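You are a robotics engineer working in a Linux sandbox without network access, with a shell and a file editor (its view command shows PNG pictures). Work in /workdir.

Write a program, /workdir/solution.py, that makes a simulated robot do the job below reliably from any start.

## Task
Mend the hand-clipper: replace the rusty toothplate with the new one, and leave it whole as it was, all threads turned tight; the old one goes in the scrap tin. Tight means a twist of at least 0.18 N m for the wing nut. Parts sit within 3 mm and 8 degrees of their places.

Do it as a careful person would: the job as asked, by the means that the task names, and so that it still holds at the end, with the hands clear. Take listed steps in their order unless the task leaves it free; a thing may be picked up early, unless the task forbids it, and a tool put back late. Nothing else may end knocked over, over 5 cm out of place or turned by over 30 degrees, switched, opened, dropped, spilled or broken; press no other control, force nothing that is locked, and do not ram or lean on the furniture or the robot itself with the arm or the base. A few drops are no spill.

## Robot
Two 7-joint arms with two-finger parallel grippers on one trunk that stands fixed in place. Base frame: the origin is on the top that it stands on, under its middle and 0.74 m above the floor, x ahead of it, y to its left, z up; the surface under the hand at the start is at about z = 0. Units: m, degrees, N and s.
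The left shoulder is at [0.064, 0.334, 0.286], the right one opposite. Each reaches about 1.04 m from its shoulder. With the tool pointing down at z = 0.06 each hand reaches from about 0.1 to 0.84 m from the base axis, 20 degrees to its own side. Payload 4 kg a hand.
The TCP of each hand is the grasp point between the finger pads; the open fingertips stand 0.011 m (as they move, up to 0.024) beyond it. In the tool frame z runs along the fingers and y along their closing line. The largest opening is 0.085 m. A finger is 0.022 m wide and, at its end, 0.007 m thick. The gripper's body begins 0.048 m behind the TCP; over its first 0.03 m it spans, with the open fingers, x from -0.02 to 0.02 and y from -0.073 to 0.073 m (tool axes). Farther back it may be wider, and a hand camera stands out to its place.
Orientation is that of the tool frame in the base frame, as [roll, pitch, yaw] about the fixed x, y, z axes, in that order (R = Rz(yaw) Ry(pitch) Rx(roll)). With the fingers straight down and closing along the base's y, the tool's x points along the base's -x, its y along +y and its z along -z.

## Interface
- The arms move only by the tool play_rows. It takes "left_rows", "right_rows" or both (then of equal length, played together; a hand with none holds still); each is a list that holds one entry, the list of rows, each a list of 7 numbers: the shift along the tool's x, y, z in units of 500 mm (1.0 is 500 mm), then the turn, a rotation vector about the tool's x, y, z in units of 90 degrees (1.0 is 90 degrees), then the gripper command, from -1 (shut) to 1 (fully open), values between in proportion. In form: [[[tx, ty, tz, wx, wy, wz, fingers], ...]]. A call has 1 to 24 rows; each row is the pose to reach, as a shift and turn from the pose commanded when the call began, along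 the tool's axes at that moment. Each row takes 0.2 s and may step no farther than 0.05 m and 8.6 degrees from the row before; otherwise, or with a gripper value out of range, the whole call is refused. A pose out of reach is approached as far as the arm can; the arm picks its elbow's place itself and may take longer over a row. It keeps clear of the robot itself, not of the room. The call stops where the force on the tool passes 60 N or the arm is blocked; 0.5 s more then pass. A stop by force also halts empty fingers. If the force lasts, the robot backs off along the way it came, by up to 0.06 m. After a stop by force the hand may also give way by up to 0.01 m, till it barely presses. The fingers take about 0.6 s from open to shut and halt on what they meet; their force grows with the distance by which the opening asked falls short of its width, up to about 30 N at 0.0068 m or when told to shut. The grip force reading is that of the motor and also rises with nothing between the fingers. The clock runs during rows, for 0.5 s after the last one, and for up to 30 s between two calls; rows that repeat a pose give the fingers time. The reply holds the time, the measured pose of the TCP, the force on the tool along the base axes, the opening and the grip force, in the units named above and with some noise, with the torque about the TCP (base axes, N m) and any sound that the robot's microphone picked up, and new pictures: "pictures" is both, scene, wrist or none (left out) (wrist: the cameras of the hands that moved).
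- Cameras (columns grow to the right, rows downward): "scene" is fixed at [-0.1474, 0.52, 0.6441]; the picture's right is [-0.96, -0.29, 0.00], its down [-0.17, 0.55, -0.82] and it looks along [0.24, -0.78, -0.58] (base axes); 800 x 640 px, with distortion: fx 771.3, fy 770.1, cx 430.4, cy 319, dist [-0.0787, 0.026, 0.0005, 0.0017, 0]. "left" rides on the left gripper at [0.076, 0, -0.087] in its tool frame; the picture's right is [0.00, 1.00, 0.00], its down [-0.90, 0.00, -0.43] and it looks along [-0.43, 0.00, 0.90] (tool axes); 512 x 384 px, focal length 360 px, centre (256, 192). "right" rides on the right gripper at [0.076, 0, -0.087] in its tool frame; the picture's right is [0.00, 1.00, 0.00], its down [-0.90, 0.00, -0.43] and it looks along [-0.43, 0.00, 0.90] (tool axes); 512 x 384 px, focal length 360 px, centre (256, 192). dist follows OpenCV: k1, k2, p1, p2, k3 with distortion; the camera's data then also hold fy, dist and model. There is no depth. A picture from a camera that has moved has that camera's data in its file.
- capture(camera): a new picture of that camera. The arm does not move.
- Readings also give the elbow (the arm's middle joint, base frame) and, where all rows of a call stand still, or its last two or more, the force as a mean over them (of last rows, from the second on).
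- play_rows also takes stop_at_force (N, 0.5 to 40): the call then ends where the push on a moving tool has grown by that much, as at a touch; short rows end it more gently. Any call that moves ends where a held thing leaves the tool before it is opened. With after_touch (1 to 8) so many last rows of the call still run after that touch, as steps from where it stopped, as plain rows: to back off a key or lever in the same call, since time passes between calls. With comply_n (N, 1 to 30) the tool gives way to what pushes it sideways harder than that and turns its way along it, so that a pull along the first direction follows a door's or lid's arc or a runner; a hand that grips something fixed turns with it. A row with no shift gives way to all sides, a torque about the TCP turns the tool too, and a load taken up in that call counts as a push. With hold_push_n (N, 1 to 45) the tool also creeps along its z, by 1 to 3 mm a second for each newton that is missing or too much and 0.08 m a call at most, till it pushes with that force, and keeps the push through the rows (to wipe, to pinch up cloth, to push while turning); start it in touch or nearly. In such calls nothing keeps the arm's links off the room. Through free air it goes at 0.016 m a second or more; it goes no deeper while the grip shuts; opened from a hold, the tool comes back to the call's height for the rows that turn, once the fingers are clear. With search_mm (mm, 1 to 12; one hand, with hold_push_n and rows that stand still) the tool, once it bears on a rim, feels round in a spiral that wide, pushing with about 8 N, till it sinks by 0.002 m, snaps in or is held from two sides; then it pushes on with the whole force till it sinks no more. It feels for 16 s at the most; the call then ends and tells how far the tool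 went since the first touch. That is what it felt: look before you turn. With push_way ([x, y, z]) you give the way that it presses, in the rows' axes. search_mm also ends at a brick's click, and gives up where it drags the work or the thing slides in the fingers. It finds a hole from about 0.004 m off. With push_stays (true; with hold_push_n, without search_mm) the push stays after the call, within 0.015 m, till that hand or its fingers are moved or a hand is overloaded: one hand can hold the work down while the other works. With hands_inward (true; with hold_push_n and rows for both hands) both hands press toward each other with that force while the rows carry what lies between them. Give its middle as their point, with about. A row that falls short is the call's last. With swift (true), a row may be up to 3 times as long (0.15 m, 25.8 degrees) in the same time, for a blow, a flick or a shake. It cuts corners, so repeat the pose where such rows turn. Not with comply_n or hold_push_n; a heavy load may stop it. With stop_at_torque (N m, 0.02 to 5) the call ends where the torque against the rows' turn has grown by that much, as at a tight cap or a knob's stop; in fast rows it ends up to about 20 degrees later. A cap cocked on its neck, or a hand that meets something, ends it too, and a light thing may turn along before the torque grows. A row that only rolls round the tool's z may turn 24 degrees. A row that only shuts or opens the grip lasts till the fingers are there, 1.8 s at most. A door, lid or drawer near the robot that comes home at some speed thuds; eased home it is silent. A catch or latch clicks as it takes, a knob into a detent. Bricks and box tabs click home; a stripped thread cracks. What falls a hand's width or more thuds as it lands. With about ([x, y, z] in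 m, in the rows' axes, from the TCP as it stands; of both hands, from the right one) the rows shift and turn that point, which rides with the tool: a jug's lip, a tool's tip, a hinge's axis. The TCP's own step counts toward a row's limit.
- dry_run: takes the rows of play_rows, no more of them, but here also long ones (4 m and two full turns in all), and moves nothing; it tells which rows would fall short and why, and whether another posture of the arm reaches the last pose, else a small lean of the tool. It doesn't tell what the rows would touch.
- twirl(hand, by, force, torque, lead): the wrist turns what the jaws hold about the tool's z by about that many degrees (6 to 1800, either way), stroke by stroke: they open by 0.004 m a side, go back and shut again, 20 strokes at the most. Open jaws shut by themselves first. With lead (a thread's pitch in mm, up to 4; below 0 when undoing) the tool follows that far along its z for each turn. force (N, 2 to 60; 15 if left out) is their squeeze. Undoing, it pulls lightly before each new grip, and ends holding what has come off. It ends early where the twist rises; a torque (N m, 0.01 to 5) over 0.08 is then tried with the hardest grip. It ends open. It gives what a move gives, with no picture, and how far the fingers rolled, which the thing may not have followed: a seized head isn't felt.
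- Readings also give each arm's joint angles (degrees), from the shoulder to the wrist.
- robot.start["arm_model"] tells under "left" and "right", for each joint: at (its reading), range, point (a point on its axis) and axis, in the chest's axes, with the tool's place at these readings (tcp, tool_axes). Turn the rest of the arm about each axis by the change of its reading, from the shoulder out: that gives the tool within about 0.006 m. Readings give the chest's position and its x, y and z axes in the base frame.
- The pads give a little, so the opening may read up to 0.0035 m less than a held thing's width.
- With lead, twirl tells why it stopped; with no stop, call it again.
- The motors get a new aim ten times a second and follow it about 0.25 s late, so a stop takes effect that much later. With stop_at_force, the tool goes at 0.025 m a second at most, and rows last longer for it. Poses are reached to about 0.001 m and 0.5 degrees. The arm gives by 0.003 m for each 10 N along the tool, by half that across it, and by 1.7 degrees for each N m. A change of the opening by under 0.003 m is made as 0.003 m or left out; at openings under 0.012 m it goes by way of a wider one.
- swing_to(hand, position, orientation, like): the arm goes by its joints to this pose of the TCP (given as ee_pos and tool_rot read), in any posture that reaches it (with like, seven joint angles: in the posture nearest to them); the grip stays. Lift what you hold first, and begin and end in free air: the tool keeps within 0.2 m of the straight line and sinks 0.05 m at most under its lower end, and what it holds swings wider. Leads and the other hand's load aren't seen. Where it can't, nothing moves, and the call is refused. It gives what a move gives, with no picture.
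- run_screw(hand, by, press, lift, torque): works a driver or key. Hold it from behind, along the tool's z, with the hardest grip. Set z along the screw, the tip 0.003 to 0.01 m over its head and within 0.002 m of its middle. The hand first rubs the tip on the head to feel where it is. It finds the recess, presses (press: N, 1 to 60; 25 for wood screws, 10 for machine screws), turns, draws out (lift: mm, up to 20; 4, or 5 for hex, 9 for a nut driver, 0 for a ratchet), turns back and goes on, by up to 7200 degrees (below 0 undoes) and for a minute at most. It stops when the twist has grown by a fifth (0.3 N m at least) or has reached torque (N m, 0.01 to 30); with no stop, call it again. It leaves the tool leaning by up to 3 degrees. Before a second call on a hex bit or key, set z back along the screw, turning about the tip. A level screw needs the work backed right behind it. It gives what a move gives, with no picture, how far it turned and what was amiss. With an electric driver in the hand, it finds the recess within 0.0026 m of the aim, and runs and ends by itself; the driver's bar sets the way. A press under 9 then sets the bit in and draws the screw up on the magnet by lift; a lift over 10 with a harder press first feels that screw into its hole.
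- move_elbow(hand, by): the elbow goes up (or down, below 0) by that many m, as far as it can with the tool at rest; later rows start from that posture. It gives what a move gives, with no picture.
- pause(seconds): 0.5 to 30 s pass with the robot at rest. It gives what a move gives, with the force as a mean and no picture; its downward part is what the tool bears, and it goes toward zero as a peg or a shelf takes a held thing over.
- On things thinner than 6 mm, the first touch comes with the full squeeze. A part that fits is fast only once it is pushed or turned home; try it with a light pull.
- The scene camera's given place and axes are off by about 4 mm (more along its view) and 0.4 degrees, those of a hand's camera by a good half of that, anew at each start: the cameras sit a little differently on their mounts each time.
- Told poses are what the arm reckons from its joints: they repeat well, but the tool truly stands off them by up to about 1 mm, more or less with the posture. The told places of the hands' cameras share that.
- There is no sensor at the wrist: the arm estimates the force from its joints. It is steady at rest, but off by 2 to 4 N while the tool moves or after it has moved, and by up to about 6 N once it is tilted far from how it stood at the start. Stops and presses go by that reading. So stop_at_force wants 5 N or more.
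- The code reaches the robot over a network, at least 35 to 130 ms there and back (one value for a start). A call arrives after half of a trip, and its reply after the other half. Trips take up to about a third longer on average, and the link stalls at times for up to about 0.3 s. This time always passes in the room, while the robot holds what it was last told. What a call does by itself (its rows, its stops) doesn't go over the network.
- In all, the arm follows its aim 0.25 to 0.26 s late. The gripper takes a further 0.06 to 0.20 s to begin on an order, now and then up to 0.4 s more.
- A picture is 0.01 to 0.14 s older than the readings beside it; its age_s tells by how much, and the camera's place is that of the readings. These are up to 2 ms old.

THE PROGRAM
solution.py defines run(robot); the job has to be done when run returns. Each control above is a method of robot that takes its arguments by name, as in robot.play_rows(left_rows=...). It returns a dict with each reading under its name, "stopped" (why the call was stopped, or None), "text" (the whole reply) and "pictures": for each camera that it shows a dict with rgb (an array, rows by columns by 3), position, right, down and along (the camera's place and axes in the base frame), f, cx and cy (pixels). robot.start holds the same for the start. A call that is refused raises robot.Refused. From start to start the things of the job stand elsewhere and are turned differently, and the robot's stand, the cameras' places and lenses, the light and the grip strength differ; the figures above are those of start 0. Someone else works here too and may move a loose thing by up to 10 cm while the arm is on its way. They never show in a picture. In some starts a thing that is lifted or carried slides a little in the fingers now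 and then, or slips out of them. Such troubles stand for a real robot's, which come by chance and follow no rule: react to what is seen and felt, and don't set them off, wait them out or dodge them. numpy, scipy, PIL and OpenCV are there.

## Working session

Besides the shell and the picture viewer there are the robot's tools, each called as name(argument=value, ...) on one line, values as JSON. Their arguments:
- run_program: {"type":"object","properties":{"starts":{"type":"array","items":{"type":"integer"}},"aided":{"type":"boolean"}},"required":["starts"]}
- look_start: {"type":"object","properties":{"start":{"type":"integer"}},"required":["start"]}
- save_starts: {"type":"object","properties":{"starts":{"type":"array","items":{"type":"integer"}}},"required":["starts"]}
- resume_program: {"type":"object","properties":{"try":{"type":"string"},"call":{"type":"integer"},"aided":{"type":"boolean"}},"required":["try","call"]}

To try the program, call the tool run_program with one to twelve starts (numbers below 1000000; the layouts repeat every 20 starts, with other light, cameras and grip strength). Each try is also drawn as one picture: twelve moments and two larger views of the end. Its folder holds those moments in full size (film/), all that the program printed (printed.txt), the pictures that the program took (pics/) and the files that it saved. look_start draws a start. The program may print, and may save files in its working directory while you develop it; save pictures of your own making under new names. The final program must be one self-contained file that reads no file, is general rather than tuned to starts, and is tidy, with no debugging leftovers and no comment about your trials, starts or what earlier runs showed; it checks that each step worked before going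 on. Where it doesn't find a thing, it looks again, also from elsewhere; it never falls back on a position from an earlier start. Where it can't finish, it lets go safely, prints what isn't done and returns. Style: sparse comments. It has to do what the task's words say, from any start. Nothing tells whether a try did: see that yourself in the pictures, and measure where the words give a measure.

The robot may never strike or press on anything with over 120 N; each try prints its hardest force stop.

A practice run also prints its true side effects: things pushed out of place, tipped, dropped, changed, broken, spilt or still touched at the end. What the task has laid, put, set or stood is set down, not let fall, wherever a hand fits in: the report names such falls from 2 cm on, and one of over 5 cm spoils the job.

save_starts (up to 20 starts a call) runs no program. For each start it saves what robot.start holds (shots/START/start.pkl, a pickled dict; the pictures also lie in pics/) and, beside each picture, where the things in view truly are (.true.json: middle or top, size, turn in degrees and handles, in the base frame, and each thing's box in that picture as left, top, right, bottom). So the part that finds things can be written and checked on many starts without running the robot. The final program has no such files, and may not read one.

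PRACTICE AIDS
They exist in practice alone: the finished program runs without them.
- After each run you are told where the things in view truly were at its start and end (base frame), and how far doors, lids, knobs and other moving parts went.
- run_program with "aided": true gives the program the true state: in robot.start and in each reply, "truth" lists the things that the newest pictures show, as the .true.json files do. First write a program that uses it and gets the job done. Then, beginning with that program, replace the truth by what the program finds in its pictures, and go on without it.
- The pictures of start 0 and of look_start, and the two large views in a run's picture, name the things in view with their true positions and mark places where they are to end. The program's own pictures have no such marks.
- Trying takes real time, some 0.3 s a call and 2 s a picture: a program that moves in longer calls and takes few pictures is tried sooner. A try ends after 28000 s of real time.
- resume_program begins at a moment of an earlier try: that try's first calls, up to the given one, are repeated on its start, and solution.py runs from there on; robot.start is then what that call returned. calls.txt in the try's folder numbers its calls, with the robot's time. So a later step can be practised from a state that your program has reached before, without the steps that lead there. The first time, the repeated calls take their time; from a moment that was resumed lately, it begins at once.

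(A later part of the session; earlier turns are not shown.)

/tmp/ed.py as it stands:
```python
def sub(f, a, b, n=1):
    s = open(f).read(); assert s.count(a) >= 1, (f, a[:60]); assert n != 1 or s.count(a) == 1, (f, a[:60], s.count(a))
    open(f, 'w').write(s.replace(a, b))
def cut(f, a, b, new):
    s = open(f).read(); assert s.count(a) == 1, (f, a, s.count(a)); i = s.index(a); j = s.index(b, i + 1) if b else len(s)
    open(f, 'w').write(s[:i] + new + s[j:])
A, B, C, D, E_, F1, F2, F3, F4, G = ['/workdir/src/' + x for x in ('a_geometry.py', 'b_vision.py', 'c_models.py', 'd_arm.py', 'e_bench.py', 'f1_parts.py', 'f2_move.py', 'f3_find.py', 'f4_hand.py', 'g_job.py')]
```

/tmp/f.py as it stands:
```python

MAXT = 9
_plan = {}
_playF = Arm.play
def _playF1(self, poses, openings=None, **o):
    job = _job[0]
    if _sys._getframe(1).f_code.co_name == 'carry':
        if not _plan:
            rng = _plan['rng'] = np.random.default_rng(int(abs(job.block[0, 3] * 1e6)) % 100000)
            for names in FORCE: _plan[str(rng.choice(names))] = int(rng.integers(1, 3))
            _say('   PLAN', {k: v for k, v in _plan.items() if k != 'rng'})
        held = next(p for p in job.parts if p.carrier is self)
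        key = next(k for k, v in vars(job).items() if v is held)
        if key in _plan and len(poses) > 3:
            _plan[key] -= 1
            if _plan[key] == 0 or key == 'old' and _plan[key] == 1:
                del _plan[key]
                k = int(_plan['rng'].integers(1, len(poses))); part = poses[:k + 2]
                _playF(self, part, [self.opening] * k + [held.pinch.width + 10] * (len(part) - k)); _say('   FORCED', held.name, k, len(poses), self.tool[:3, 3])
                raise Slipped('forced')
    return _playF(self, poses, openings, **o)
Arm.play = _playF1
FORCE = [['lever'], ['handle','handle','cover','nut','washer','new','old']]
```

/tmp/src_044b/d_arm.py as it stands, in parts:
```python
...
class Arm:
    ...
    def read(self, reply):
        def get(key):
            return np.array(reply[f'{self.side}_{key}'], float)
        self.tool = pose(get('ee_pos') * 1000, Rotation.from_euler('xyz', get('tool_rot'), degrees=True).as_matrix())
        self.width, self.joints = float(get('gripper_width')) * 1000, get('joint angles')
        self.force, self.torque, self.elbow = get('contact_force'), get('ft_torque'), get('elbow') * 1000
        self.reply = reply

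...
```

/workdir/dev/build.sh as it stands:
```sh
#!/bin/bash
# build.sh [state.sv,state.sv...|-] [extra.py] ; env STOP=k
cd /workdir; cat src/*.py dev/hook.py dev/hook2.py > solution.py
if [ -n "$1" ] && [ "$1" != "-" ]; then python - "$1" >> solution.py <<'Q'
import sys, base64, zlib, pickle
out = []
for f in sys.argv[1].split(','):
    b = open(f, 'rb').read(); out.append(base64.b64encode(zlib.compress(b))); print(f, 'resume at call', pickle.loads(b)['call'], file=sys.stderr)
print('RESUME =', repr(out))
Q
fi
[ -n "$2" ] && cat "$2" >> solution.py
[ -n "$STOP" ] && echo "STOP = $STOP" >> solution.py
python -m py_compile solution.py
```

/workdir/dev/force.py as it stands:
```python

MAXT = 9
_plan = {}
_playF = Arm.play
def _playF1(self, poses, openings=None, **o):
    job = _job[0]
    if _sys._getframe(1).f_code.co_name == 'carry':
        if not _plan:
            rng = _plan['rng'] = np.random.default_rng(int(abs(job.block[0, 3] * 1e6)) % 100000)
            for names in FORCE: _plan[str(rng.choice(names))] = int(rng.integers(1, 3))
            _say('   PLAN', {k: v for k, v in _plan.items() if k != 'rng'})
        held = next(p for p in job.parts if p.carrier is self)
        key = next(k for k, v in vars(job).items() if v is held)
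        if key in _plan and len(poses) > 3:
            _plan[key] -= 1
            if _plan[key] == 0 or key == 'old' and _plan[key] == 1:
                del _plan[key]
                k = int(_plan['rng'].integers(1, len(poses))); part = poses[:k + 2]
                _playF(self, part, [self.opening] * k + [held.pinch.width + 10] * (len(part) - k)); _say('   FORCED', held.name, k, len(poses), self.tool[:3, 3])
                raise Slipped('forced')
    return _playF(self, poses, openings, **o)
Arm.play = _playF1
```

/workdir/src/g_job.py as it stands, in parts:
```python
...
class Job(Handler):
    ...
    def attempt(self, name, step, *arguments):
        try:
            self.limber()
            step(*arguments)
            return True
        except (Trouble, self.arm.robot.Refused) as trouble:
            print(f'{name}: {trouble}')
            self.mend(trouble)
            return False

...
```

resume_program(try="044_start134", call=489, aided=true)

```text
start 134: the program ran to its end; ended at 995 s after 61 calls; force stops 0; side effects: none; picture: runs/048_start134/film.png
truly, at the start (base frame, m): new toothplate middle [0.175, -0.148, 0.007], turned 138.0 degrees; thumb handle middle [0.272, -0.229, 0.044], turned 0.0 degrees; finger lever middle [0.303, -0.224, 0.047], turned 0.0 degrees; head cover middle [0.29, -0.166, 0.051], turned 0.0 degrees; brass washer middle [0.29, -0.165, 0.066], turned 0.0 degrees; wing nut middle [0.29, -0.165, 0.079], turned 0.0 degrees; rusty toothplate middle [0.29, -0.143, 0.042], turned 0.0 degrees; scrap tin top [0.296, -0.04, 0.004], turned -89.0 degrees; clipper leaflet middle [0.512, -0.259, 0.133], turned -75.0 degrees; scrap tin middle [0.296, -0.04, 0.012], turned -89.0 degrees
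truly, at the end (base frame, m): new toothplate middle [0.291, -0.143, 0.042], turned -1.0 degrees; thumb handle middle [0.273, -0.229, 0.043], turned 1.0 degrees; finger lever middle [0.303, -0.224, 0.047], turned -1.0 degrees; head cover middle [0.29, -0.166, 0.051], turned 0.0 degrees; brass washer middle [0.469, 0.009, 0.004], turned 9.0 degrees; wing nut middle [0.165, -0.08, 0.01], turned 160.0 degrees; rusty toothplate middle [0.293, -0.018, 0.011], turned 3.0 degrees; scrap tin top [0.293, -0.017, 0.004], turned -86.0 degrees; scrap tin middle [0.293, -0.017, 0.012], turned -86.0 degrees; clipper leaflet middle [0.512, -0.259, 0.133], turned -75.0 degrees
pick up the washer: the washer was hard to get at
pick up the washer: the washer is not where it was
stopped at 46
```

```bash
cd /workdir; grep -v "truth\|None at" runs/048_start134/log.txt | head -34 | cut -c1-200; cat /tmp/ds.txt
```

```text
40 pick up the washer | call 490 t 875 cpu 0
      play {'stop_at_force': 5} touch at [296.2  10.4  47.7] goal [296.41  10.13  40.43] F [0.9 0.6 2. ] tq [-0.04 -0.03  0.01] q7 2.3 []
   t900 make_room #102 washer (278.5 -166.9 7.9 y38.8 t88.0) w0.0 True  
   TROUBLE Trouble('the washer was hard to get at') call 499 at (289.3 36.5 75.8 y45.0 t179.7) lution.py", line 1044, in miss
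41 find the washer | call 501 t 904 cpu 12
   t915 find_tin #106  w85.1 False  
      discern #106 washer [277.52 -98.79   8.  ] 25.92016483392078 score 0.56 cpu 5 [ 277.28 -100.9    11.21] yaw -99 tilt 92 ([0.277, -0.101, 0.009], 2.0, 90, [-0.004, 0.022])
   t915 recover #106 washer (280.7 -166.6 7.5 y104.6 t87.5) w85.1 None   fitted False astray True
42 pick up the washer | call 510 t 915 cpu 22
   t925 choose_grip #106 washer (280.7 -166.6 7.5 y104.6 t87.5) w85.1 (281.0 -95.4 30.1 y126.7 t167.9)   pinch 20 lean [-4.2  11.39  0.  ]
   t939 spot #107 washer (283.3 -166.2 7.5 y106.6 t87.5) w85.1 True  score 0.49
   t939 choose_grip #107 washer (283.3 -166.2 7.5 y106.6 t87.5) w85.1 (281.2 -95.0 30.1 y128.6 t167.9)   pinch 20 lean [-4.59 11.24  0.  ]
   t952 pick #108 washer (286.2 -166.3 28.3 y109.0 t87.6) w18.7 None  score 0.54
43 lay the washer aside | call 524 t 952 cpu 29
   t954 parking #108 washer (286.6 -166.0 27.9 y109.1 t87.6) w18.7 (391.3 30.7 -48.8 y36.6 t29.7)  
      regard #109 washer still 0.56 slid 0.69 d [-2.85 -0.02  4.32] [0.06 1.97 0.06]  true-est [0.3 0.9 0.3] tilt 32
      play {'stop_at_force': 5} touch at [404.1  43.9  23.6] goal [404.12  43.85   9.63] F [0.9 0.3 2.2] tq [-0.36  0.31 -0.15] q7 -128.5 []
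   t963 set_down #109 washer (391.3 30.7 -48.8 y36.6 t29.7) w29.7 None  
44 find the washer | call 532 t 965 cpu 29
      discern #113 washer [416.61  52.27   8.  ] 25.92016483392078 score 0.76 cpu 1 [415.73  52.17   4.96] yaw -88 tilt 2 ([0.415, 0.052, 0.004], 10.0, 0, [0.0, 0.008])
   t986 recover #113 washer (415.5 52.1 -62.0 y-89.1 t0.0) w84.7 None   fitted False astray False
45 pick up the washer | call 545 t 986 cpu 31
      askew False elbow off 74 roll off -16 [ 24.   34.5 -25.   99.4  18.5  50.1  62.9] (406.1 33.4 124.1 y6.9 t179.8)
   t991 spot #114 washer (415.5 52.1 -62.0 y-89.1 t0.0) w84.7 False  score 0.07
   TROUBLE Trouble('the washer is not where it was') call 548 at (415.2 51.6 71.1 y160.5 t179.7) lution.py", line 1044, in miss
041_start85/67  lever tilt 90 z 0.016 | old 0.00 99 99 | new 0.55 2 1 cpu 64 
```

```bash
cd /workdir; python - <<'E'
exec(open('/tmp/ed.py').read())
sub(G, "except (Trouble, self.arm.robot.Refused) as trouble:", "except (Trouble, self.arm.robot.Refused, ValueError, IndexError) as trouble:")
E
cp -r src /tmp/src_049; (cat dev/force.py | sed 's/MAXT = 9/MAXT = 12/'; echo "FORCE = [['lever'], ['handle','handle','cover','nut','washer','new','old']]") > /tmp/f.py; dev/build.sh - /tmp/f.py
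```

```text
(no output)
```

run_program(starts=[141,142,143,144,146,148,150,151,153,154,156,158], aided=true)

```text
start 141: the program ran to its end; ended at 593 s after 293 calls; force stops 0; side effects: hc lever is still touched; picture: runs/049_start141/film.png
truly, at the start (base frame, m): new toothplate middle [0.169, -0.034, 0.007], turned 75.0 degrees; thumb handle middle [0.272, -0.229, 0.044], turned 0.0 degrees; finger lever middle [0.303, -0.224, 0.047], turned 0.0 degrees; head cover middle [0.29, -0.166, 0.051], turned 0.0 degrees; brass washer middle [0.29, -0.165, 0.066], turned 0.0 degrees; wing nut middle [0.29, -0.165, 0.079], turned 0.0 degrees; rusty toothplate middle [0.29, -0.143, 0.042], turned 0.0 degrees; scrap tin top [0.292, 0.005, 0.004], turned -91.0 degrees; clipper leaflet middle [0.515, -0.161, 0.133], turned -82.0 degrees; scrap tin middle [0.292, 0.005, 0.012], turned -91.0 degrees
truly, at the end (base frame, m): 
lay the washer aside: forced
lay the finger lever aside: forced
    short [358.3  37.6 446.6] t 549.6 ['left hand out of reach, approached as far as the arm can: row 1 (row 1: joint 6 at its end (1 is at the shoulder); short by 0.029 m and 2.0 degrees)']
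turn over the finger lever: the arm did not get where it was sent
take back the finger lever: there is no free way
take back the finger lever: there is no free way
take back the finger lever: there is no free way
take back the finger lever: there is no free way
take back the finger lever: there is no free way
take back the finger lever: there is no free way
take back the finger lever: there is no free way
take back the finger lever: there is no free way
take back the finger lever: there is no free way
stopped at 29

start 142: the program ran to its end; ended at 860 s after 524 calls; force stops 0; side effects: none; picture: runs/049_start142/film.png
truly, at the start (base frame, m): new toothplate middle [0.06, 0.218, 0.007], turned 164.0 degrees; thumb handle middle [0.122, -0.129, 0.044], turned 0.0 degrees; finger lever middle [0.153, -0.124, 0.047], turned 0.0 degrees; head cover middle [0.14, -0.066, 0.051], turned 0.0 degrees; brass washer middle [0.14, -0.065, 0.066], turned 0.0 degrees; wing nut middle [0.14, -0.065, 0.079], turned 0.0 degrees; rusty toothplate middle [0.14, -0.043, 0.042], turned 0.0 degrees; scrap tin top [0.189, 0.138, 0.004], turned -82.0 degrees; clipper leaflet middle [0.308, -0.239, 0.133], turned -91.0 degrees; scrap tin middle [0.189, 0.138, 0.012], turned -82.0 degrees
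truly, at the end (base frame, m): new toothplate middle [0.141, -0.043, 0.042], turned -1.0 degrees; thumb handle middle [0.122, -0.13, 0.044], turned 1.0 degrees; finger lever middle [0.153, -0.123, 0.047], turned 0.0 degrees; head cover middle [0.14, -0.066, 0.051], turned -2.0 degrees; brass washer middle [0.141, -0.065, 0.065], turned -10.0 degrees; wing nut middle [0.14, -0.065, 0.079], turned 84.0 degrees; rusty toothplate middle [0.189, 0.139, 0.011], turned 0.0 degrees; scrap tin top [0.189, 0.138, 0.004], turned -82.0 degrees; clipper leaflet middle [0.308, -0.239, 0.133], turned -91.0 degrees; scrap tin middle [0.189, 0.138, 0.012], turned -82.0 degrees; brass thumb nut middle [-0.04, -0.365, 0.007], turned -89.0 degrees
put on the finger lever: forced
put on the head cover: forced
The clipper is mended.
steps 36

start 143: the program ran to its end; ended at 770 s after 465 calls; force stops 0; side effects: none; picture: runs/049_start143/film.png
truly, at the start (base frame, m): new toothplate middle [0.363, -0.113, 0.007], turned -128.0 degrees; thumb handle middle [0.272, -0.279, 0.044], turned 0.0 degrees; finger lever middle [0.303, -0.274, 0.047], turned 0.0 degrees; coil spring middle [0.29, -0.235, 0.05], turned 0.0 degrees; head cover middle [0.29, -0.216, 0.051], turned 0.0 degrees; brass washer middle [0.29, -0.215, 0.066], turned 0.0 degrees; wing nut middle [0.29, -0.215, 0.079], turned 0.0 degrees; rusty toothplate middle [0.29, -0.193, 0.042], turned 0.0 degrees; scrap tin top [0.279, 0.019, 0.004], turned 121.0 degrees; clipper leaflet middle [0.591, -0.24, 0.133], turned -94.0 degrees; scrap tin middle [0.279, 0.019, 0.012], turned 121.0 degrees
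truly, at the end (base frame, m): new toothplate middle [0.29, -0.193, 0.042], turned 0.0 degrees; thumb handle middle [0.273, -0.28, 0.044], turned 1.0 degrees; finger lever middle [0.303, -0.274, 0.047], turned 0.0 degrees; head cover middle [0.29, -0.217, 0.051], turned 0.0 degrees; brass washer middle [0.291, -0.215, 0.065], turned -11.0 degrees; wing nut middle [0.29, -0.215, 0.079], turned 80.0 degrees; rusty toothplate middle [0.28, 0.019, 0.011], turned 0.0 degrees; scrap tin top [0.279, 0.019, 0.004], turned 121.0 degrees; clipper leaflet middle [0.591, -0.24, 0.133], turned -94.0 degrees; scrap tin middle [0.279, 0.019, 0.012], turned 121.0 degrees; brass thumb nut middle [0.11, -0.515, 0.007], turned -89.0 degrees
lay the head cover aside: forced
put on the finger lever: forced
The clipper is mended.
steps 34

start 144: the program ran to its end; ended at 893 s after 545 calls; force stops 0; side effects: none; picture: runs/049_start144/film.png
truly, at the start (base frame, m): new toothplate middle [0.148, -0.025, 0.007], turned -39.0 degrees; thumb handle middle [0.222, -0.179, 0.044], turned 0.0 degrees; finger lever middle [0.253, -0.174, 0.047], turned 0.0 degrees; head cover middle [0.24, -0.116, 0.051], turned 0.0 degrees; brass washer middle [0.24, -0.115, 0.066], turned 0.0 degrees; wing nut middle [0.24, -0.115, 0.079], turned 0.0 degrees; rusty toothplate middle [0.24, -0.093, 0.042], turned 0.0 degrees; scrap tin top [0.27, 0.155, 0.004], turned -90.0 degrees; clipper leaflet middle [0.425, -0.278, 0.133], turned -93.0 degrees; scrap tin middle [0.27, 0.155, 0.012], turned -90.0 degrees
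truly, at the end (base frame, m): new toothplate middle [0.24, -0.093, 0.042], turned 0.0 degrees; thumb handle middle [0.223, -0.18, 0.044], turned 1.0 degrees; finger lever middle [0.253, -0.174, 0.047], turned 0.0 degrees; head cover middle [0.24, -0.117, 0.051], turned 0.0 degrees; brass washer middle [0.241, -0.115, 0.065], turned -7.0 degrees; wing nut middle [0.24, -0.115, 0.079], turned 87.0 degrees; rusty toothplate middle [0.27, 0.153, 0.011], turned 0.0 degrees; scrap tin top [0.27, 0.155, 0.004], turned -90.0 degrees; clipper leaflet middle [0.425, -0.278, 0.133], turned -93.0 degrees; scrap tin middle [0.27, 0.155, 0.012], turned -90.0 degrees
lay the finger lever aside: forced
lay the thumb handle aside: forced
The clipper is mended.
steps 39

start 146: the program ran to its end; ended at 616 s after 308 calls; force stops 0; side effects: hc spring on the floor; picture: runs/049_start146/film.png
truly, at the start (base frame, m): new toothplate middle [0.185, -0.056, 0.007], turned -154.0 degrees; thumb handle middle [0.272, -0.179, 0.044], turned 0.0 degrees; finger lever middle [0.303, -0.174, 0.047], turned 0.0 degrees; head cover middle [0.29, -0.116, 0.051], turned 0.0 degrees; brass washer middle [0.29, -0.115, 0.066], turned 0.0 degrees; wing nut middle [0.29, -0.115, 0.079], turned 0.0 degrees; rusty toothplate middle [0.29, -0.093, 0.042], turned 0.0 degrees; scrap tin top [0.338, 0.079, 0.004], turned 38.0 degrees; clipper leaflet middle [0.499, -0.223, 0.133], turned -91.0 degrees; scrap tin middle [0.338, 0.079, 0.012], turned 38.0 degrees
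truly, at the end (base frame, m): new toothplate middle [0.185, -0.056, 0.007], turned -154.0 degrees; thumb handle middle [0.272, -0.179, 0.043], turned 0.0 degrees; finger lever middle [0.429, 0.112, 0.005], turned 3.0 degrees; head cover middle [0.116, -0.117, 0.011], turned 0.0 degrees; brass washer middle [0.188, -0.129, 0.004], turned 0.0 degrees; wing nut middle [0.26, -0.009, 0.01], turned 160.0 degrees; rusty toothplate middle [0.29, -0.093, 0.042], turned 0.0 degrees; scrap tin top [0.338, 0.079, 0.004], turned 38.0 degrees; scrap tin middle [0.338, 0.079, 0.012], turned 38.0 degrees; clipper leaflet middle [0.499, -0.223, 0.133], turned -91.0 degrees
lay the finger lever aside: forced
find the spring: the spring is not to be seen
find the spring: the spring is not to be seen
stopped at 17

start 148: the program ran to its end; ended at 1024 s after 609 calls; force stops 0; side effects: none; picture: runs/049_start148/film.png
truly, at the start (base frame, m): new toothplate middle [0.094, 0.042, 0.007], turned 97.0 degrees; thumb handle middle [0.222, -0.179, 0.044], turned 0.0 degrees; finger lever middle [0.253, -0.174, 0.047], turned 0.0 degrees; head cover middle [0.24, -0.116, 0.051], turned 0.0 degrees; brass washer middle [0.24, -0.115, 0.066], turned 0.0 degrees; wing nut middle [0.24, -0.115, 0.079], turned 0.0 degrees; rusty toothplate middle [0.24, -0.093, 0.042], turned 0.0 degrees; scrap tin top [0.252, 0.082, 0.004], turned -92.0 degrees; clipper leaflet middle [0.445, -0.246, 0.133], turned -96.0 degrees; scrap tin middle [0.252, 0.082, 0.012], turned -92.0 degrees
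truly, at the end (base frame, m): new toothplate middle [0.24, -0.093, 0.042], turned 0.0 degrees; thumb handle middle [0.222, -0.18, 0.043], turned 1.0 degrees; finger lever middle [0.254, -0.174, 0.047], turned 0.0 degrees; coil spring middle [0.13, -0.071, 0.006], turned -93.0 degrees; head cover middle [0.357, 0.064, 0.011], turned -1.0 degrees; brass washer middle [0.224, -0.021, 0.004], turned 31.0 degrees; wing nut middle [0.168, -0.114, 0.01], turned -177.0 degrees; rusty toothplate middle [0.251, 0.084, 0.011], turned 0.0 degrees; scrap tin top [0.251, 0.085, 0.004], turned -94.0 degrees; scrap tin middle [0.251, 0.085, 0.012], turned -94.0 degrees; clipper leaflet middle [0.445, -0.246, 0.133], turned -96.0 degrees
lay the wing nut aside: forced
   SLIP at [298.2 -56.5  75. ] t 314.5
lay the finger lever aside: it slipped out of the fingers
   SLIP at [ 224.7 -162.8   82.5] t 383.0
take off the thumb handle: it slipped out of the fingers
put on the thumb handle: the thumb handle does not go home
   SLIP at [320.4  26.5  79.3] t 684.4
put on the finger lever: it slipped out of the fingers
pick up the spring: the spring was not between the fingers
pick up the spring: the spring was not between the fingers
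pick up the spring: the spring was hard to get at
   SLIP at [108.5  -6.7  33.1] t 933.9
pick up the spring: it slipped out of the fingers
pick up the spring: the spring was not between the fingers
pick up the spring: the spring was hard to get at
pick up the spring: the spring was not between the fingers
stopped at 47

start 150: the program ran to its end; ended at 1141 s after 673 calls; force stops 0; side effects: none; picture: runs/049_start150/film.png
truly, at the start (base frame, m): new toothplate middle [0.049, 0.158, 0.007], turned -25.0 degrees; thumb handle middle [0.122, -0.079, 0.044], turned 0.0 degrees; finger lever middle [0.153, -0.074, 0.047], turned 0.0 degrees; head cover middle [0.14, -0.016, 0.051], turned 0.0 degrees; brass washer middle [0.14, -0.015, 0.066], turned 0.0 degrees; wing nut middle [0.14, -0.015, 0.079], turned 0.0 degrees; rusty toothplate middle [0.14, 0.007, 0.042], turned 0.0 degrees; clipper leaflet middle [0.445, -0.133, 0.133], turned -93.0 degrees; scrap tin middle [0.198, 0.152, 0.012], turned -37.0 degrees
truly, at the end (base frame, m): new toothplate middle [0.14, 0.007, 0.042], turned 0.0 degrees; thumb handle middle [0.122, -0.08, 0.044], turned 0.0 degrees; finger lever middle [0.153, -0.074, 0.047], turned 0.0 degrees; head cover middle [0.14, -0.016, 0.051], turned 0.0 degrees; brass washer middle [0.14, -0.016, 0.065], turned 8.0 degrees; wing nut middle [0.14, -0.015, 0.079], turned 106.0 degrees; rusty toothplate middle [0.198, 0.151, 0.011], turned 0.0 degrees; scrap tin top [0.198, 0.152, 0.004], turned -37.0 degrees; scrap tin middle [0.198, 0.152, 0.012], turned -37.0 degrees; clipper leaflet middle [0.445, -0.133, 0.133], turned -93.0 degrees; brass thumb nut middle [-0.04, -0.315, 0.007], turned -89.0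 degrees
put on the finger lever: forced
lay the wing nut aside: forced
The clipper is mended.
steps 48

start 151: the program ran to its end; ended at 797 s after 444 calls; force stops 0; side effects: none; picture: runs/049_start151/film.png
truly, at the start (base frame, m): new toothplate middle [0.168, -0.099, 0.007], turned 103.0 degrees; thumb handle middle [0.222, -0.279, 0.044], turned 0.0 degrees; finger lever middle [0.253, -0.274, 0.047], turned 0.0 degrees; head cover middle [0.24, -0.216, 0.051], turned 0.0 degrees; brass washer middle [0.24, -0.215, 0.066], turned 0.0 degrees; wing nut middle [0.24, -0.215, 0.079], turned 0.0 degrees; rusty toothplate middle [0.24, -0.193, 0.042], turned 0.0 degrees; scrap tin top [0.248, 0.017, 0.004], turned 151.0 degrees; clipper leaflet middle [0.536, -0.256, 0.133], turned -86.0 degrees; scrap tin middle [0.248, 0.017, 0.012], turned 151.0 degrees
truly, at the end (base frame, m): new toothplate middle [0.239, -0.193, 0.042], turned 0.0 degrees; thumb handle middle [0.222, -0.279, 0.043], turned 0.0 degrees; finger lever middle [0.382, 0.032, 0.016], turned -101.0 degrees; coil spring middle [0.118, -0.2, 0.006], turned 176.0 degrees; head cover middle [0.358, -0.212, 0.011], turned 1.0 degrees; brass washer middle [0.14, -0.176, 0.004], turned 0.0 degrees; wing nut middle [0.236, -0.104, 0.01], turned 159.0 degrees; rusty toothplate middle [0.249, 0.017, 0.011], turned 0.0 degrees; scrap tin top [0.249, 0.017, 0.004], turned 151.0 degrees; scrap tin middle [0.249, 0.017, 0.012], turned 151.0 degrees; clipper leaflet middle [0.536, -0.256, 0.133], turned -86.0 degrees; clamp disc middle [0.29, 0.33, 0.008], turned -90.0 degrees
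   SLIP at [167.9 -41.4  64.2] t 417.3
put on the thumb handle: it slipped out of the fingers
put on the finger lever: forced
turn over the finger lever: there is no free way
turn over the finger lever: there is no free way
    short [358.6   8.3 376.9] t 762.2 ['left hand out of reach, approached as far as the arm can: row 7 (row 7: joint 6 at its end (1 is at the shoulder); short by 0.005 m and 1.0 degrees)']
turn over the finger lever: the arm did not get where it was sent
    short [358.3   8.5 380.7] t 765.4 ['left hand out of reach, approached as far as the arm can: row 2 (row 2: joint 6 at its end (1 is at the shoulder); short by 0.019 m and 4.0 degrees)']
turn over the finger lever: the arm did not get where it was sent
    short [358.2  10.1 383.3] t 768.3 ['left hand out of reach, approached as far as the arm can: row 2 (row 2: joint 6 at its end (1 is at the shoulder); short by 0.018 m and 4.0 degrees)']
turn over the finger lever: the arm did not get where it was sent
    short [357.3  10.2 387.1] t 771.3 ['left hand out of reach, approached as far as the arm can: row 2 (row 2: joint 6 at its end (1 is at the shoulder); short by 0.017 m and 4.0 degrees)']
turn over the finger lever: the arm did not get where it was sent
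    short [357.6  10.7 390.2] t 774.2 ['left hand out of reach, approached as far as the arm can: row 2 (row 2: joint 6 at its end (1 is at the shoulder); short by 0.016 m and 4.0 degrees)']
turn over the finger lever: the arm did not get where it was sent
    short [357.4  11.5 393.1] t 777.2 ['left hand out of reach, approached as far as the arm can: row 2 (row 2: joint 6 at its end (1 is at the shoulder); short by 0.015 m and 4.0 degrees)']
turn over the finger lever: the arm did not get where it was sent
    short [357.   12.3 396.2] t 780.1 ['left hand out of reach, approached as far as the arm can: row 2 (row 2: joint 6 at its end (1 is at the shoulder); short by 0.015 m and 4.0 degrees)']
turn over the finger lever: the arm did not get where it was sent
Not done: turn over the finger lever, and what follows it.
steps 40

start 153: the program ran to its end; ended at 1013 s after 606 calls; force stops 0; side effects: none; picture: runs/049_start153/film.png
truly, at the start (base frame, m): new toothplate middle [0.148, -0.063, 0.007], turned -156.0 degrees; thumb handle middle [0.272, -0.229, 0.044], turned 0.0 degrees; finger lever middle [0.303, -0.224, 0.047], turned 0.0 degrees; head cover middle [0.29, -0.166, 0.051], turned 0.0 degrees; brass washer middle [0.29, -0.165, 0.066], turned 0.0 degrees; wing nut middle [0.29, -0.165, 0.079], turned 0.0 degrees; rusty toothplate middle [0.29, -0.143, 0.042], turned 0.0 degrees; scrap tin top [0.258, 0.106, 0.004], turned 92.0 degrees; clipper leaflet middle [0.51, -0.105, 0.133], turned -94.0 degrees; scrap tin middle [0.258, 0.106, 0.012], turned 92.0 degrees
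truly, at the end (base frame, m): new toothplate middle [0.29, -0.143, 0.042], turned 0.0 degrees; thumb handle middle [0.273, -0.23, 0.044], turned 1.0 degrees; finger lever middle [0.303, -0.224, 0.047], turned -1.0 degrees; head cover middle [0.29, -0.167, 0.051], turned 0.0 degrees; brass washer middle [0.289, -0.166, 0.065], turned 180.0 degrees; wing nut middle [0.29, -0.165, 0.079], turned 89.0 degrees; rusty toothplate middle [0.259, 0.105, 0.011], turned 0.0 degrees; scrap tin top [0.258, 0.106, 0.004], turned 92.0 degrees; clipper leaflet middle [0.51, -0.105, 0.133], turned -94.0 degrees; scrap tin middle [0.258, 0.106, 0.012], turned 92.0 degrees
lay the washer aside: forced
lay the finger lever aside: forced
pick up the thumb handle: the thumb handle is not where it was
pick up the wing nut: the wing nut is not where it was
The clipper is mended.
steps 46

start 154: the program ran to its end; ended at 785 s after 447 calls; force stops 0; side effects: hc spring on the floor; picture: runs/049_start154/film.png
truly, at the start (base frame, m): new toothplate middle [0.175, -0.148, 0.007], turned 138.0 degrees; thumb handle middle [0.272, -0.229, 0.044], turned 0.0 degrees; finger lever middle [0.303, -0.224, 0.047], turned 0.0 degrees; head cover middle [0.29, -0.166, 0.051], turned 0.0 degrees; brass washer middle [0.29, -0.165, 0.066], turned 0.0 degrees; wing nut middle [0.29, -0.165, 0.079], turned 0.0 degrees; rusty toothplate middle [0.29, -0.143, 0.042], turned 0.0 degrees; scrap tin top [0.296, -0.04, 0.004], turned -89.0 degrees; clipper leaflet middle [0.512, -0.259, 0.133], turned -75.0 degrees; scrap tin middle [0.296, -0.04, 0.012], turned -89.0 degrees
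truly, at the end (base frame, m): new toothplate middle [0.29, -0.143, 0.042], turned 0.0 degrees; thumb handle middle [0.272, -0.23, 0.043], turned 0.0 degrees; finger lever middle [0.175, -0.189, 0.005], turned -13.0 degrees; head cover middle [0.393, -0.007, 0.011], turned 0.0 degrees; brass washer middle [0.2, -0.02, 0.004], turned 0.0 degrees; wing nut middle [0.202, -0.079, 0.01], turned 160.0 degrees; rusty toothplate middle [0.296, -0.034, 0.011], turned 0.0 degrees; scrap tin top [0.296, -0.04, 0.004], turned -89.0 degrees; scrap tin middle [0.296, -0.04, 0.012], turned -89.0 degrees; clipper leaflet middle [0.512, -0.259, 0.133], turned -75.0 degrees
put on the thumb handle: forced
put on the finger lever: forced
find the spring: the spring is not to be seen
find the spring: the spring is not to be seen
stopped at 28

start 156: the program ran to its end; ended at 742 s after 463 calls; force stops 0; side effects: none; picture: runs/049_start156/film.png
truly, at the start (base frame, m): new toothplate middle [0.301, -0.064, 0.007], turned -4.0 degrees; thumb handle middle [0.222, -0.229, 0.044], turned 0.0 degrees; finger lever middle [0.253, -0.224, 0.047], turned 0.0 degrees; head cover middle [0.24, -0.166, 0.051], turned 0.0 degrees; brass washer middle [0.24, -0.165, 0.066], turned 0.0 degrees; wing nut middle [0.24, -0.165, 0.079], turned 0.0 degrees; rusty toothplate middle [0.24, -0.143, 0.042], turned 0.0 degrees; scrap tin top [0.27, 0.105, 0.004], turned -90.0 degrees; clipper leaflet middle [0.546, -0.275, 0.133], turned -90.0 degrees; scrap tin middle [0.27, 0.105, 0.012], turned -90.0 degrees
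truly, at the end (base frame, m): new toothplate middle [0.241, -0.143, 0.042], turned 1.0 degrees; thumb handle middle [0.222, -0.23, 0.044], turned 0.0 degrees; finger lever middle [0.253, -0.224, 0.047], turned -1.0 degrees; head cover middle [0.24, -0.167, 0.051], turned 0.0 degrees; brass washer middle [0.24, -0.166, 0.065], turned -11.0 degrees; wing nut middle [0.24, -0.165, 0.079], turned 84.0 degrees; rusty toothplate middle [0.269, 0.104, 0.011], turned 0.0 degrees; scrap tin top [0.27, 0.105, 0.004], turned -90.0 degrees; clipper leaflet middle [0.546, -0.275, 0.133], turned -90.0 degrees; scrap tin middle [0.27, 0.105, 0.012], turned -90.0 degrees; brass thumb nut middle [0.06, -0.465, 0.007], turned -89.0 degrees
lay the finger lever aside: forced
put on the head cover: forced
The clipper is mended.
steps 31

start 158: the program ran to its end; ended at 1029 s after 735 calls; force stops 0; side effects: none; picture: runs/049_start158/film.png
truly, at the start (base frame, m): new toothplate middle [0.122, 0.06, 0.007], turned -51.0 degrees; thumb handle middle [0.222, -0.179, 0.044], turned 0.0 degrees; finger lever middle [0.253, -0.174, 0.047], turned 0.0 degrees; head cover middle [0.24, -0.116, 0.051], turned 0.0 degrees; brass washer middle [0.24, -0.115, 0.066], turned 0.0 degrees; wing nut middle [0.24, -0.115, 0.079], turned 0.0 degrees; rusty toothplate middle [0.24, -0.093, 0.042], turned 0.0 degrees; scrap tin top [0.312, 0.003, 0.004], turned -83.0 degrees; clipper leaflet middle [0.529, -0.204, 0.133], turned -96.0 degrees; scrap tin middle [0.312, 0.003, 0.012], turned -83.0 degrees
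truly, at the end (base frame, m): new toothplate middle [0.24, -0.093, 0.042], turned 0.0 degrees; thumb handle middle [0.223, -0.18, 0.043], turned 1.0 degrees; finger lever middle [0.252, -0.174, 0.047], turned -1.0 degrees; coil spring middle [0.388, -0.283, 0.006], turned -159.0 degrees; head cover middle [0.356, -0.116, 0.011], turned 0.0 degrees; brass washer middle [0.141, -0.117, 0.004], turned 0.0 degrees; clipper leaflet middle [0.529, -0.204, 0.133], turned -96.0 degrees; scrap tin middle [0.312, 0.003, 0.012], turned -83.0 degrees
put on the finger lever: forced
    short [ 382.4 -278.   275.1] t 971.2 ['left hand out of reach, approached as far as the arm can: row 12 (row 12: joint 4 at its end (1 is at the shoulder); short by 0.004 m and 3.0 degrees)']
pick up the spring: the arm did not get where it was sent
    short [ 383.6 -278.3  276.9] t 978.2 ['left hand out of reach, approached as far as the arm can: row 1 (row 1: joint 4 at its end (1 is at the shoulder); short by 0.004 m and 3.0 degrees)']
pick up the spring: the arm did not get where it was sent
    short [ 384.4 -278.5  277.7] t 984.7 ['left hand out of reach, approached as far as the arm can: row 1 (row 1: joint 4 at its end (1 is at the shoulder); short by 0.004 m and 2.0 degrees)']
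pick up the spring: the arm did not get where it was sent
    short [ 384.6 -278.3  277.7] t 992.0 ['left hand out of reach, approached as far as the arm can: row 1 (row 1: joint 4 at its end (1 is at the shoulder); short by 0.008 m and 5.0 degrees)']
pick up the spring: the arm did not get where it was sent
    short [ 384.5 -278.7  278.8] t 998.8 ['left hand out of reach, approached as far as the arm can: row 1 (row 1: joint 4 at its end (1 is at the shoulder); short by 0.008 m and 3.0 degrees)']
pick up the spring: the arm did not get where it was sent
    short [ 385.8 -278.6  279.1] t 1005.7 ['left hand out of reach, approached as far as the arm can: row 1 (row 1: joint 4 at its end (1 is at the shoulder); short by 0.007 m and 3.0 degrees)']
pick up the spring: the arm did not get where it was sent
    short [ 385.4 -279.3  279.5] t 1013.1 ['left hand out of reach, approached as far as the arm can: row 1 (row 1: joint 4 at its end (1 is at the shoulder); short by 0.006 m and 2.0 degrees)']
pick up the spring: the arm did not get where it was sent
    short [ 385.6 -279.3  279.1] t 1019.7 ['left hand out of reach, approached as far as the arm can: row 1 (row 1: joint 4 at its end (1 is at the shoulder); short by 0.006 m and 2.0 degrees)']
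pick up the spring: the arm did not get where it was sent
    short [ 385.5 -279.2  279.4] t 1026.3 ['left hand out of reach, approached as far as the arm can: row 1 (row 1: joint 4 at its end (1 is at the shoulder); short by 0.006 m and 1.0 degrees)']
pick up the spring: the arm did not get where it was sent
Not done: pick up the spring, and what follows it.
steps 69
```

```bash
cd /workdir; wc -l src/*.py; grep "BAD\|^n " /tmp/ds.txt | tail; ls runs | tail -15; cat /tmp/ed.py; cat dev/build.sh
```

```text
  170 src/a_geometry.py
  269 src/b_vision.py
   41 src/c_models.py
  176 src/d_arm.py
  118 src/e_bench.py
   94 src/f1_parts.py
  156 src/f2_move.py
  233 src/f3_find.py
  257 src/f4_hand.py
  318 src/g_job.py
 1832 total
043_start112/67 spring tilt 151 z 0.006 | old 0.00 99 99 | new 0.00 99 99 cpu 1 BAD
046_start134/109 washer tilt 90 z 0.009 | old 0.40 109 15 | new 0.38 8 10 cpu 21 BAD
n 115 bad 2 cpu 1620
046_start134
047_start134
048_start134
049_start141
049_start142
049_start143
049_start144
049_start146
049_start148
049_start150
049_start151
049_start153
049_start154
049_start156
049_start158
def sub(f, a, b, n=1):
    s = open(f).read(); assert s.count(a) >= 1, (f, a[:60]); assert n != 1 or s.count(a) == 1, (f, a[:60], s.count(a))
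    open(f, 'w').write(s.replace(a, b))
def cut(f, a, b, new):
    s = open(f).read(); assert s.count(a) == 1, (f, a, s.count(a)); i = s.index(a); j = s.index(b, i + 1) if b else len(s)
    open(f, 'w').write(s[:i] + new + s[j:])
A, B, C, D, E_, F1, F2, F3, F4, G = ['/workdir/src/' + x for x in ('a_geometry.py', 'b_vision.py', 'c_models.py', 'd_arm.py', 'e_bench.py', 'f1_parts.py', 'f2_move.py', 'f3_find.py', 'f4_hand.py', 'g_job.py')]
#!/bin/bash
# build.sh [state.sv,state.sv...|-] [extra.py] ; env STOP=k
cd /workdir; cat src/*.py dev/hook.py dev/hook2.py > solution.py
if [ -n "$1" ] && [ "$1" != "-" ]; then python - "$1" >> solution.py <<'Q'
import sys, base64, zlib, pickle
out = []
for f in sys.argv[1].split(','):
    b = open(f, 'rb').read(); out.append(base64.b64encode(zlib.compress(b))); print(f, 'resume at call', pickle.loads(b)['call'], file=sys.stderr)
print('RESUME =', repr(out))
Q
fi
[ -n "$2" ] && cat "$2" >> solution.py
[ -n "$STOP" ] && echo "STOP = $STOP" >> solution.py
python -m py_compile solution.py
```

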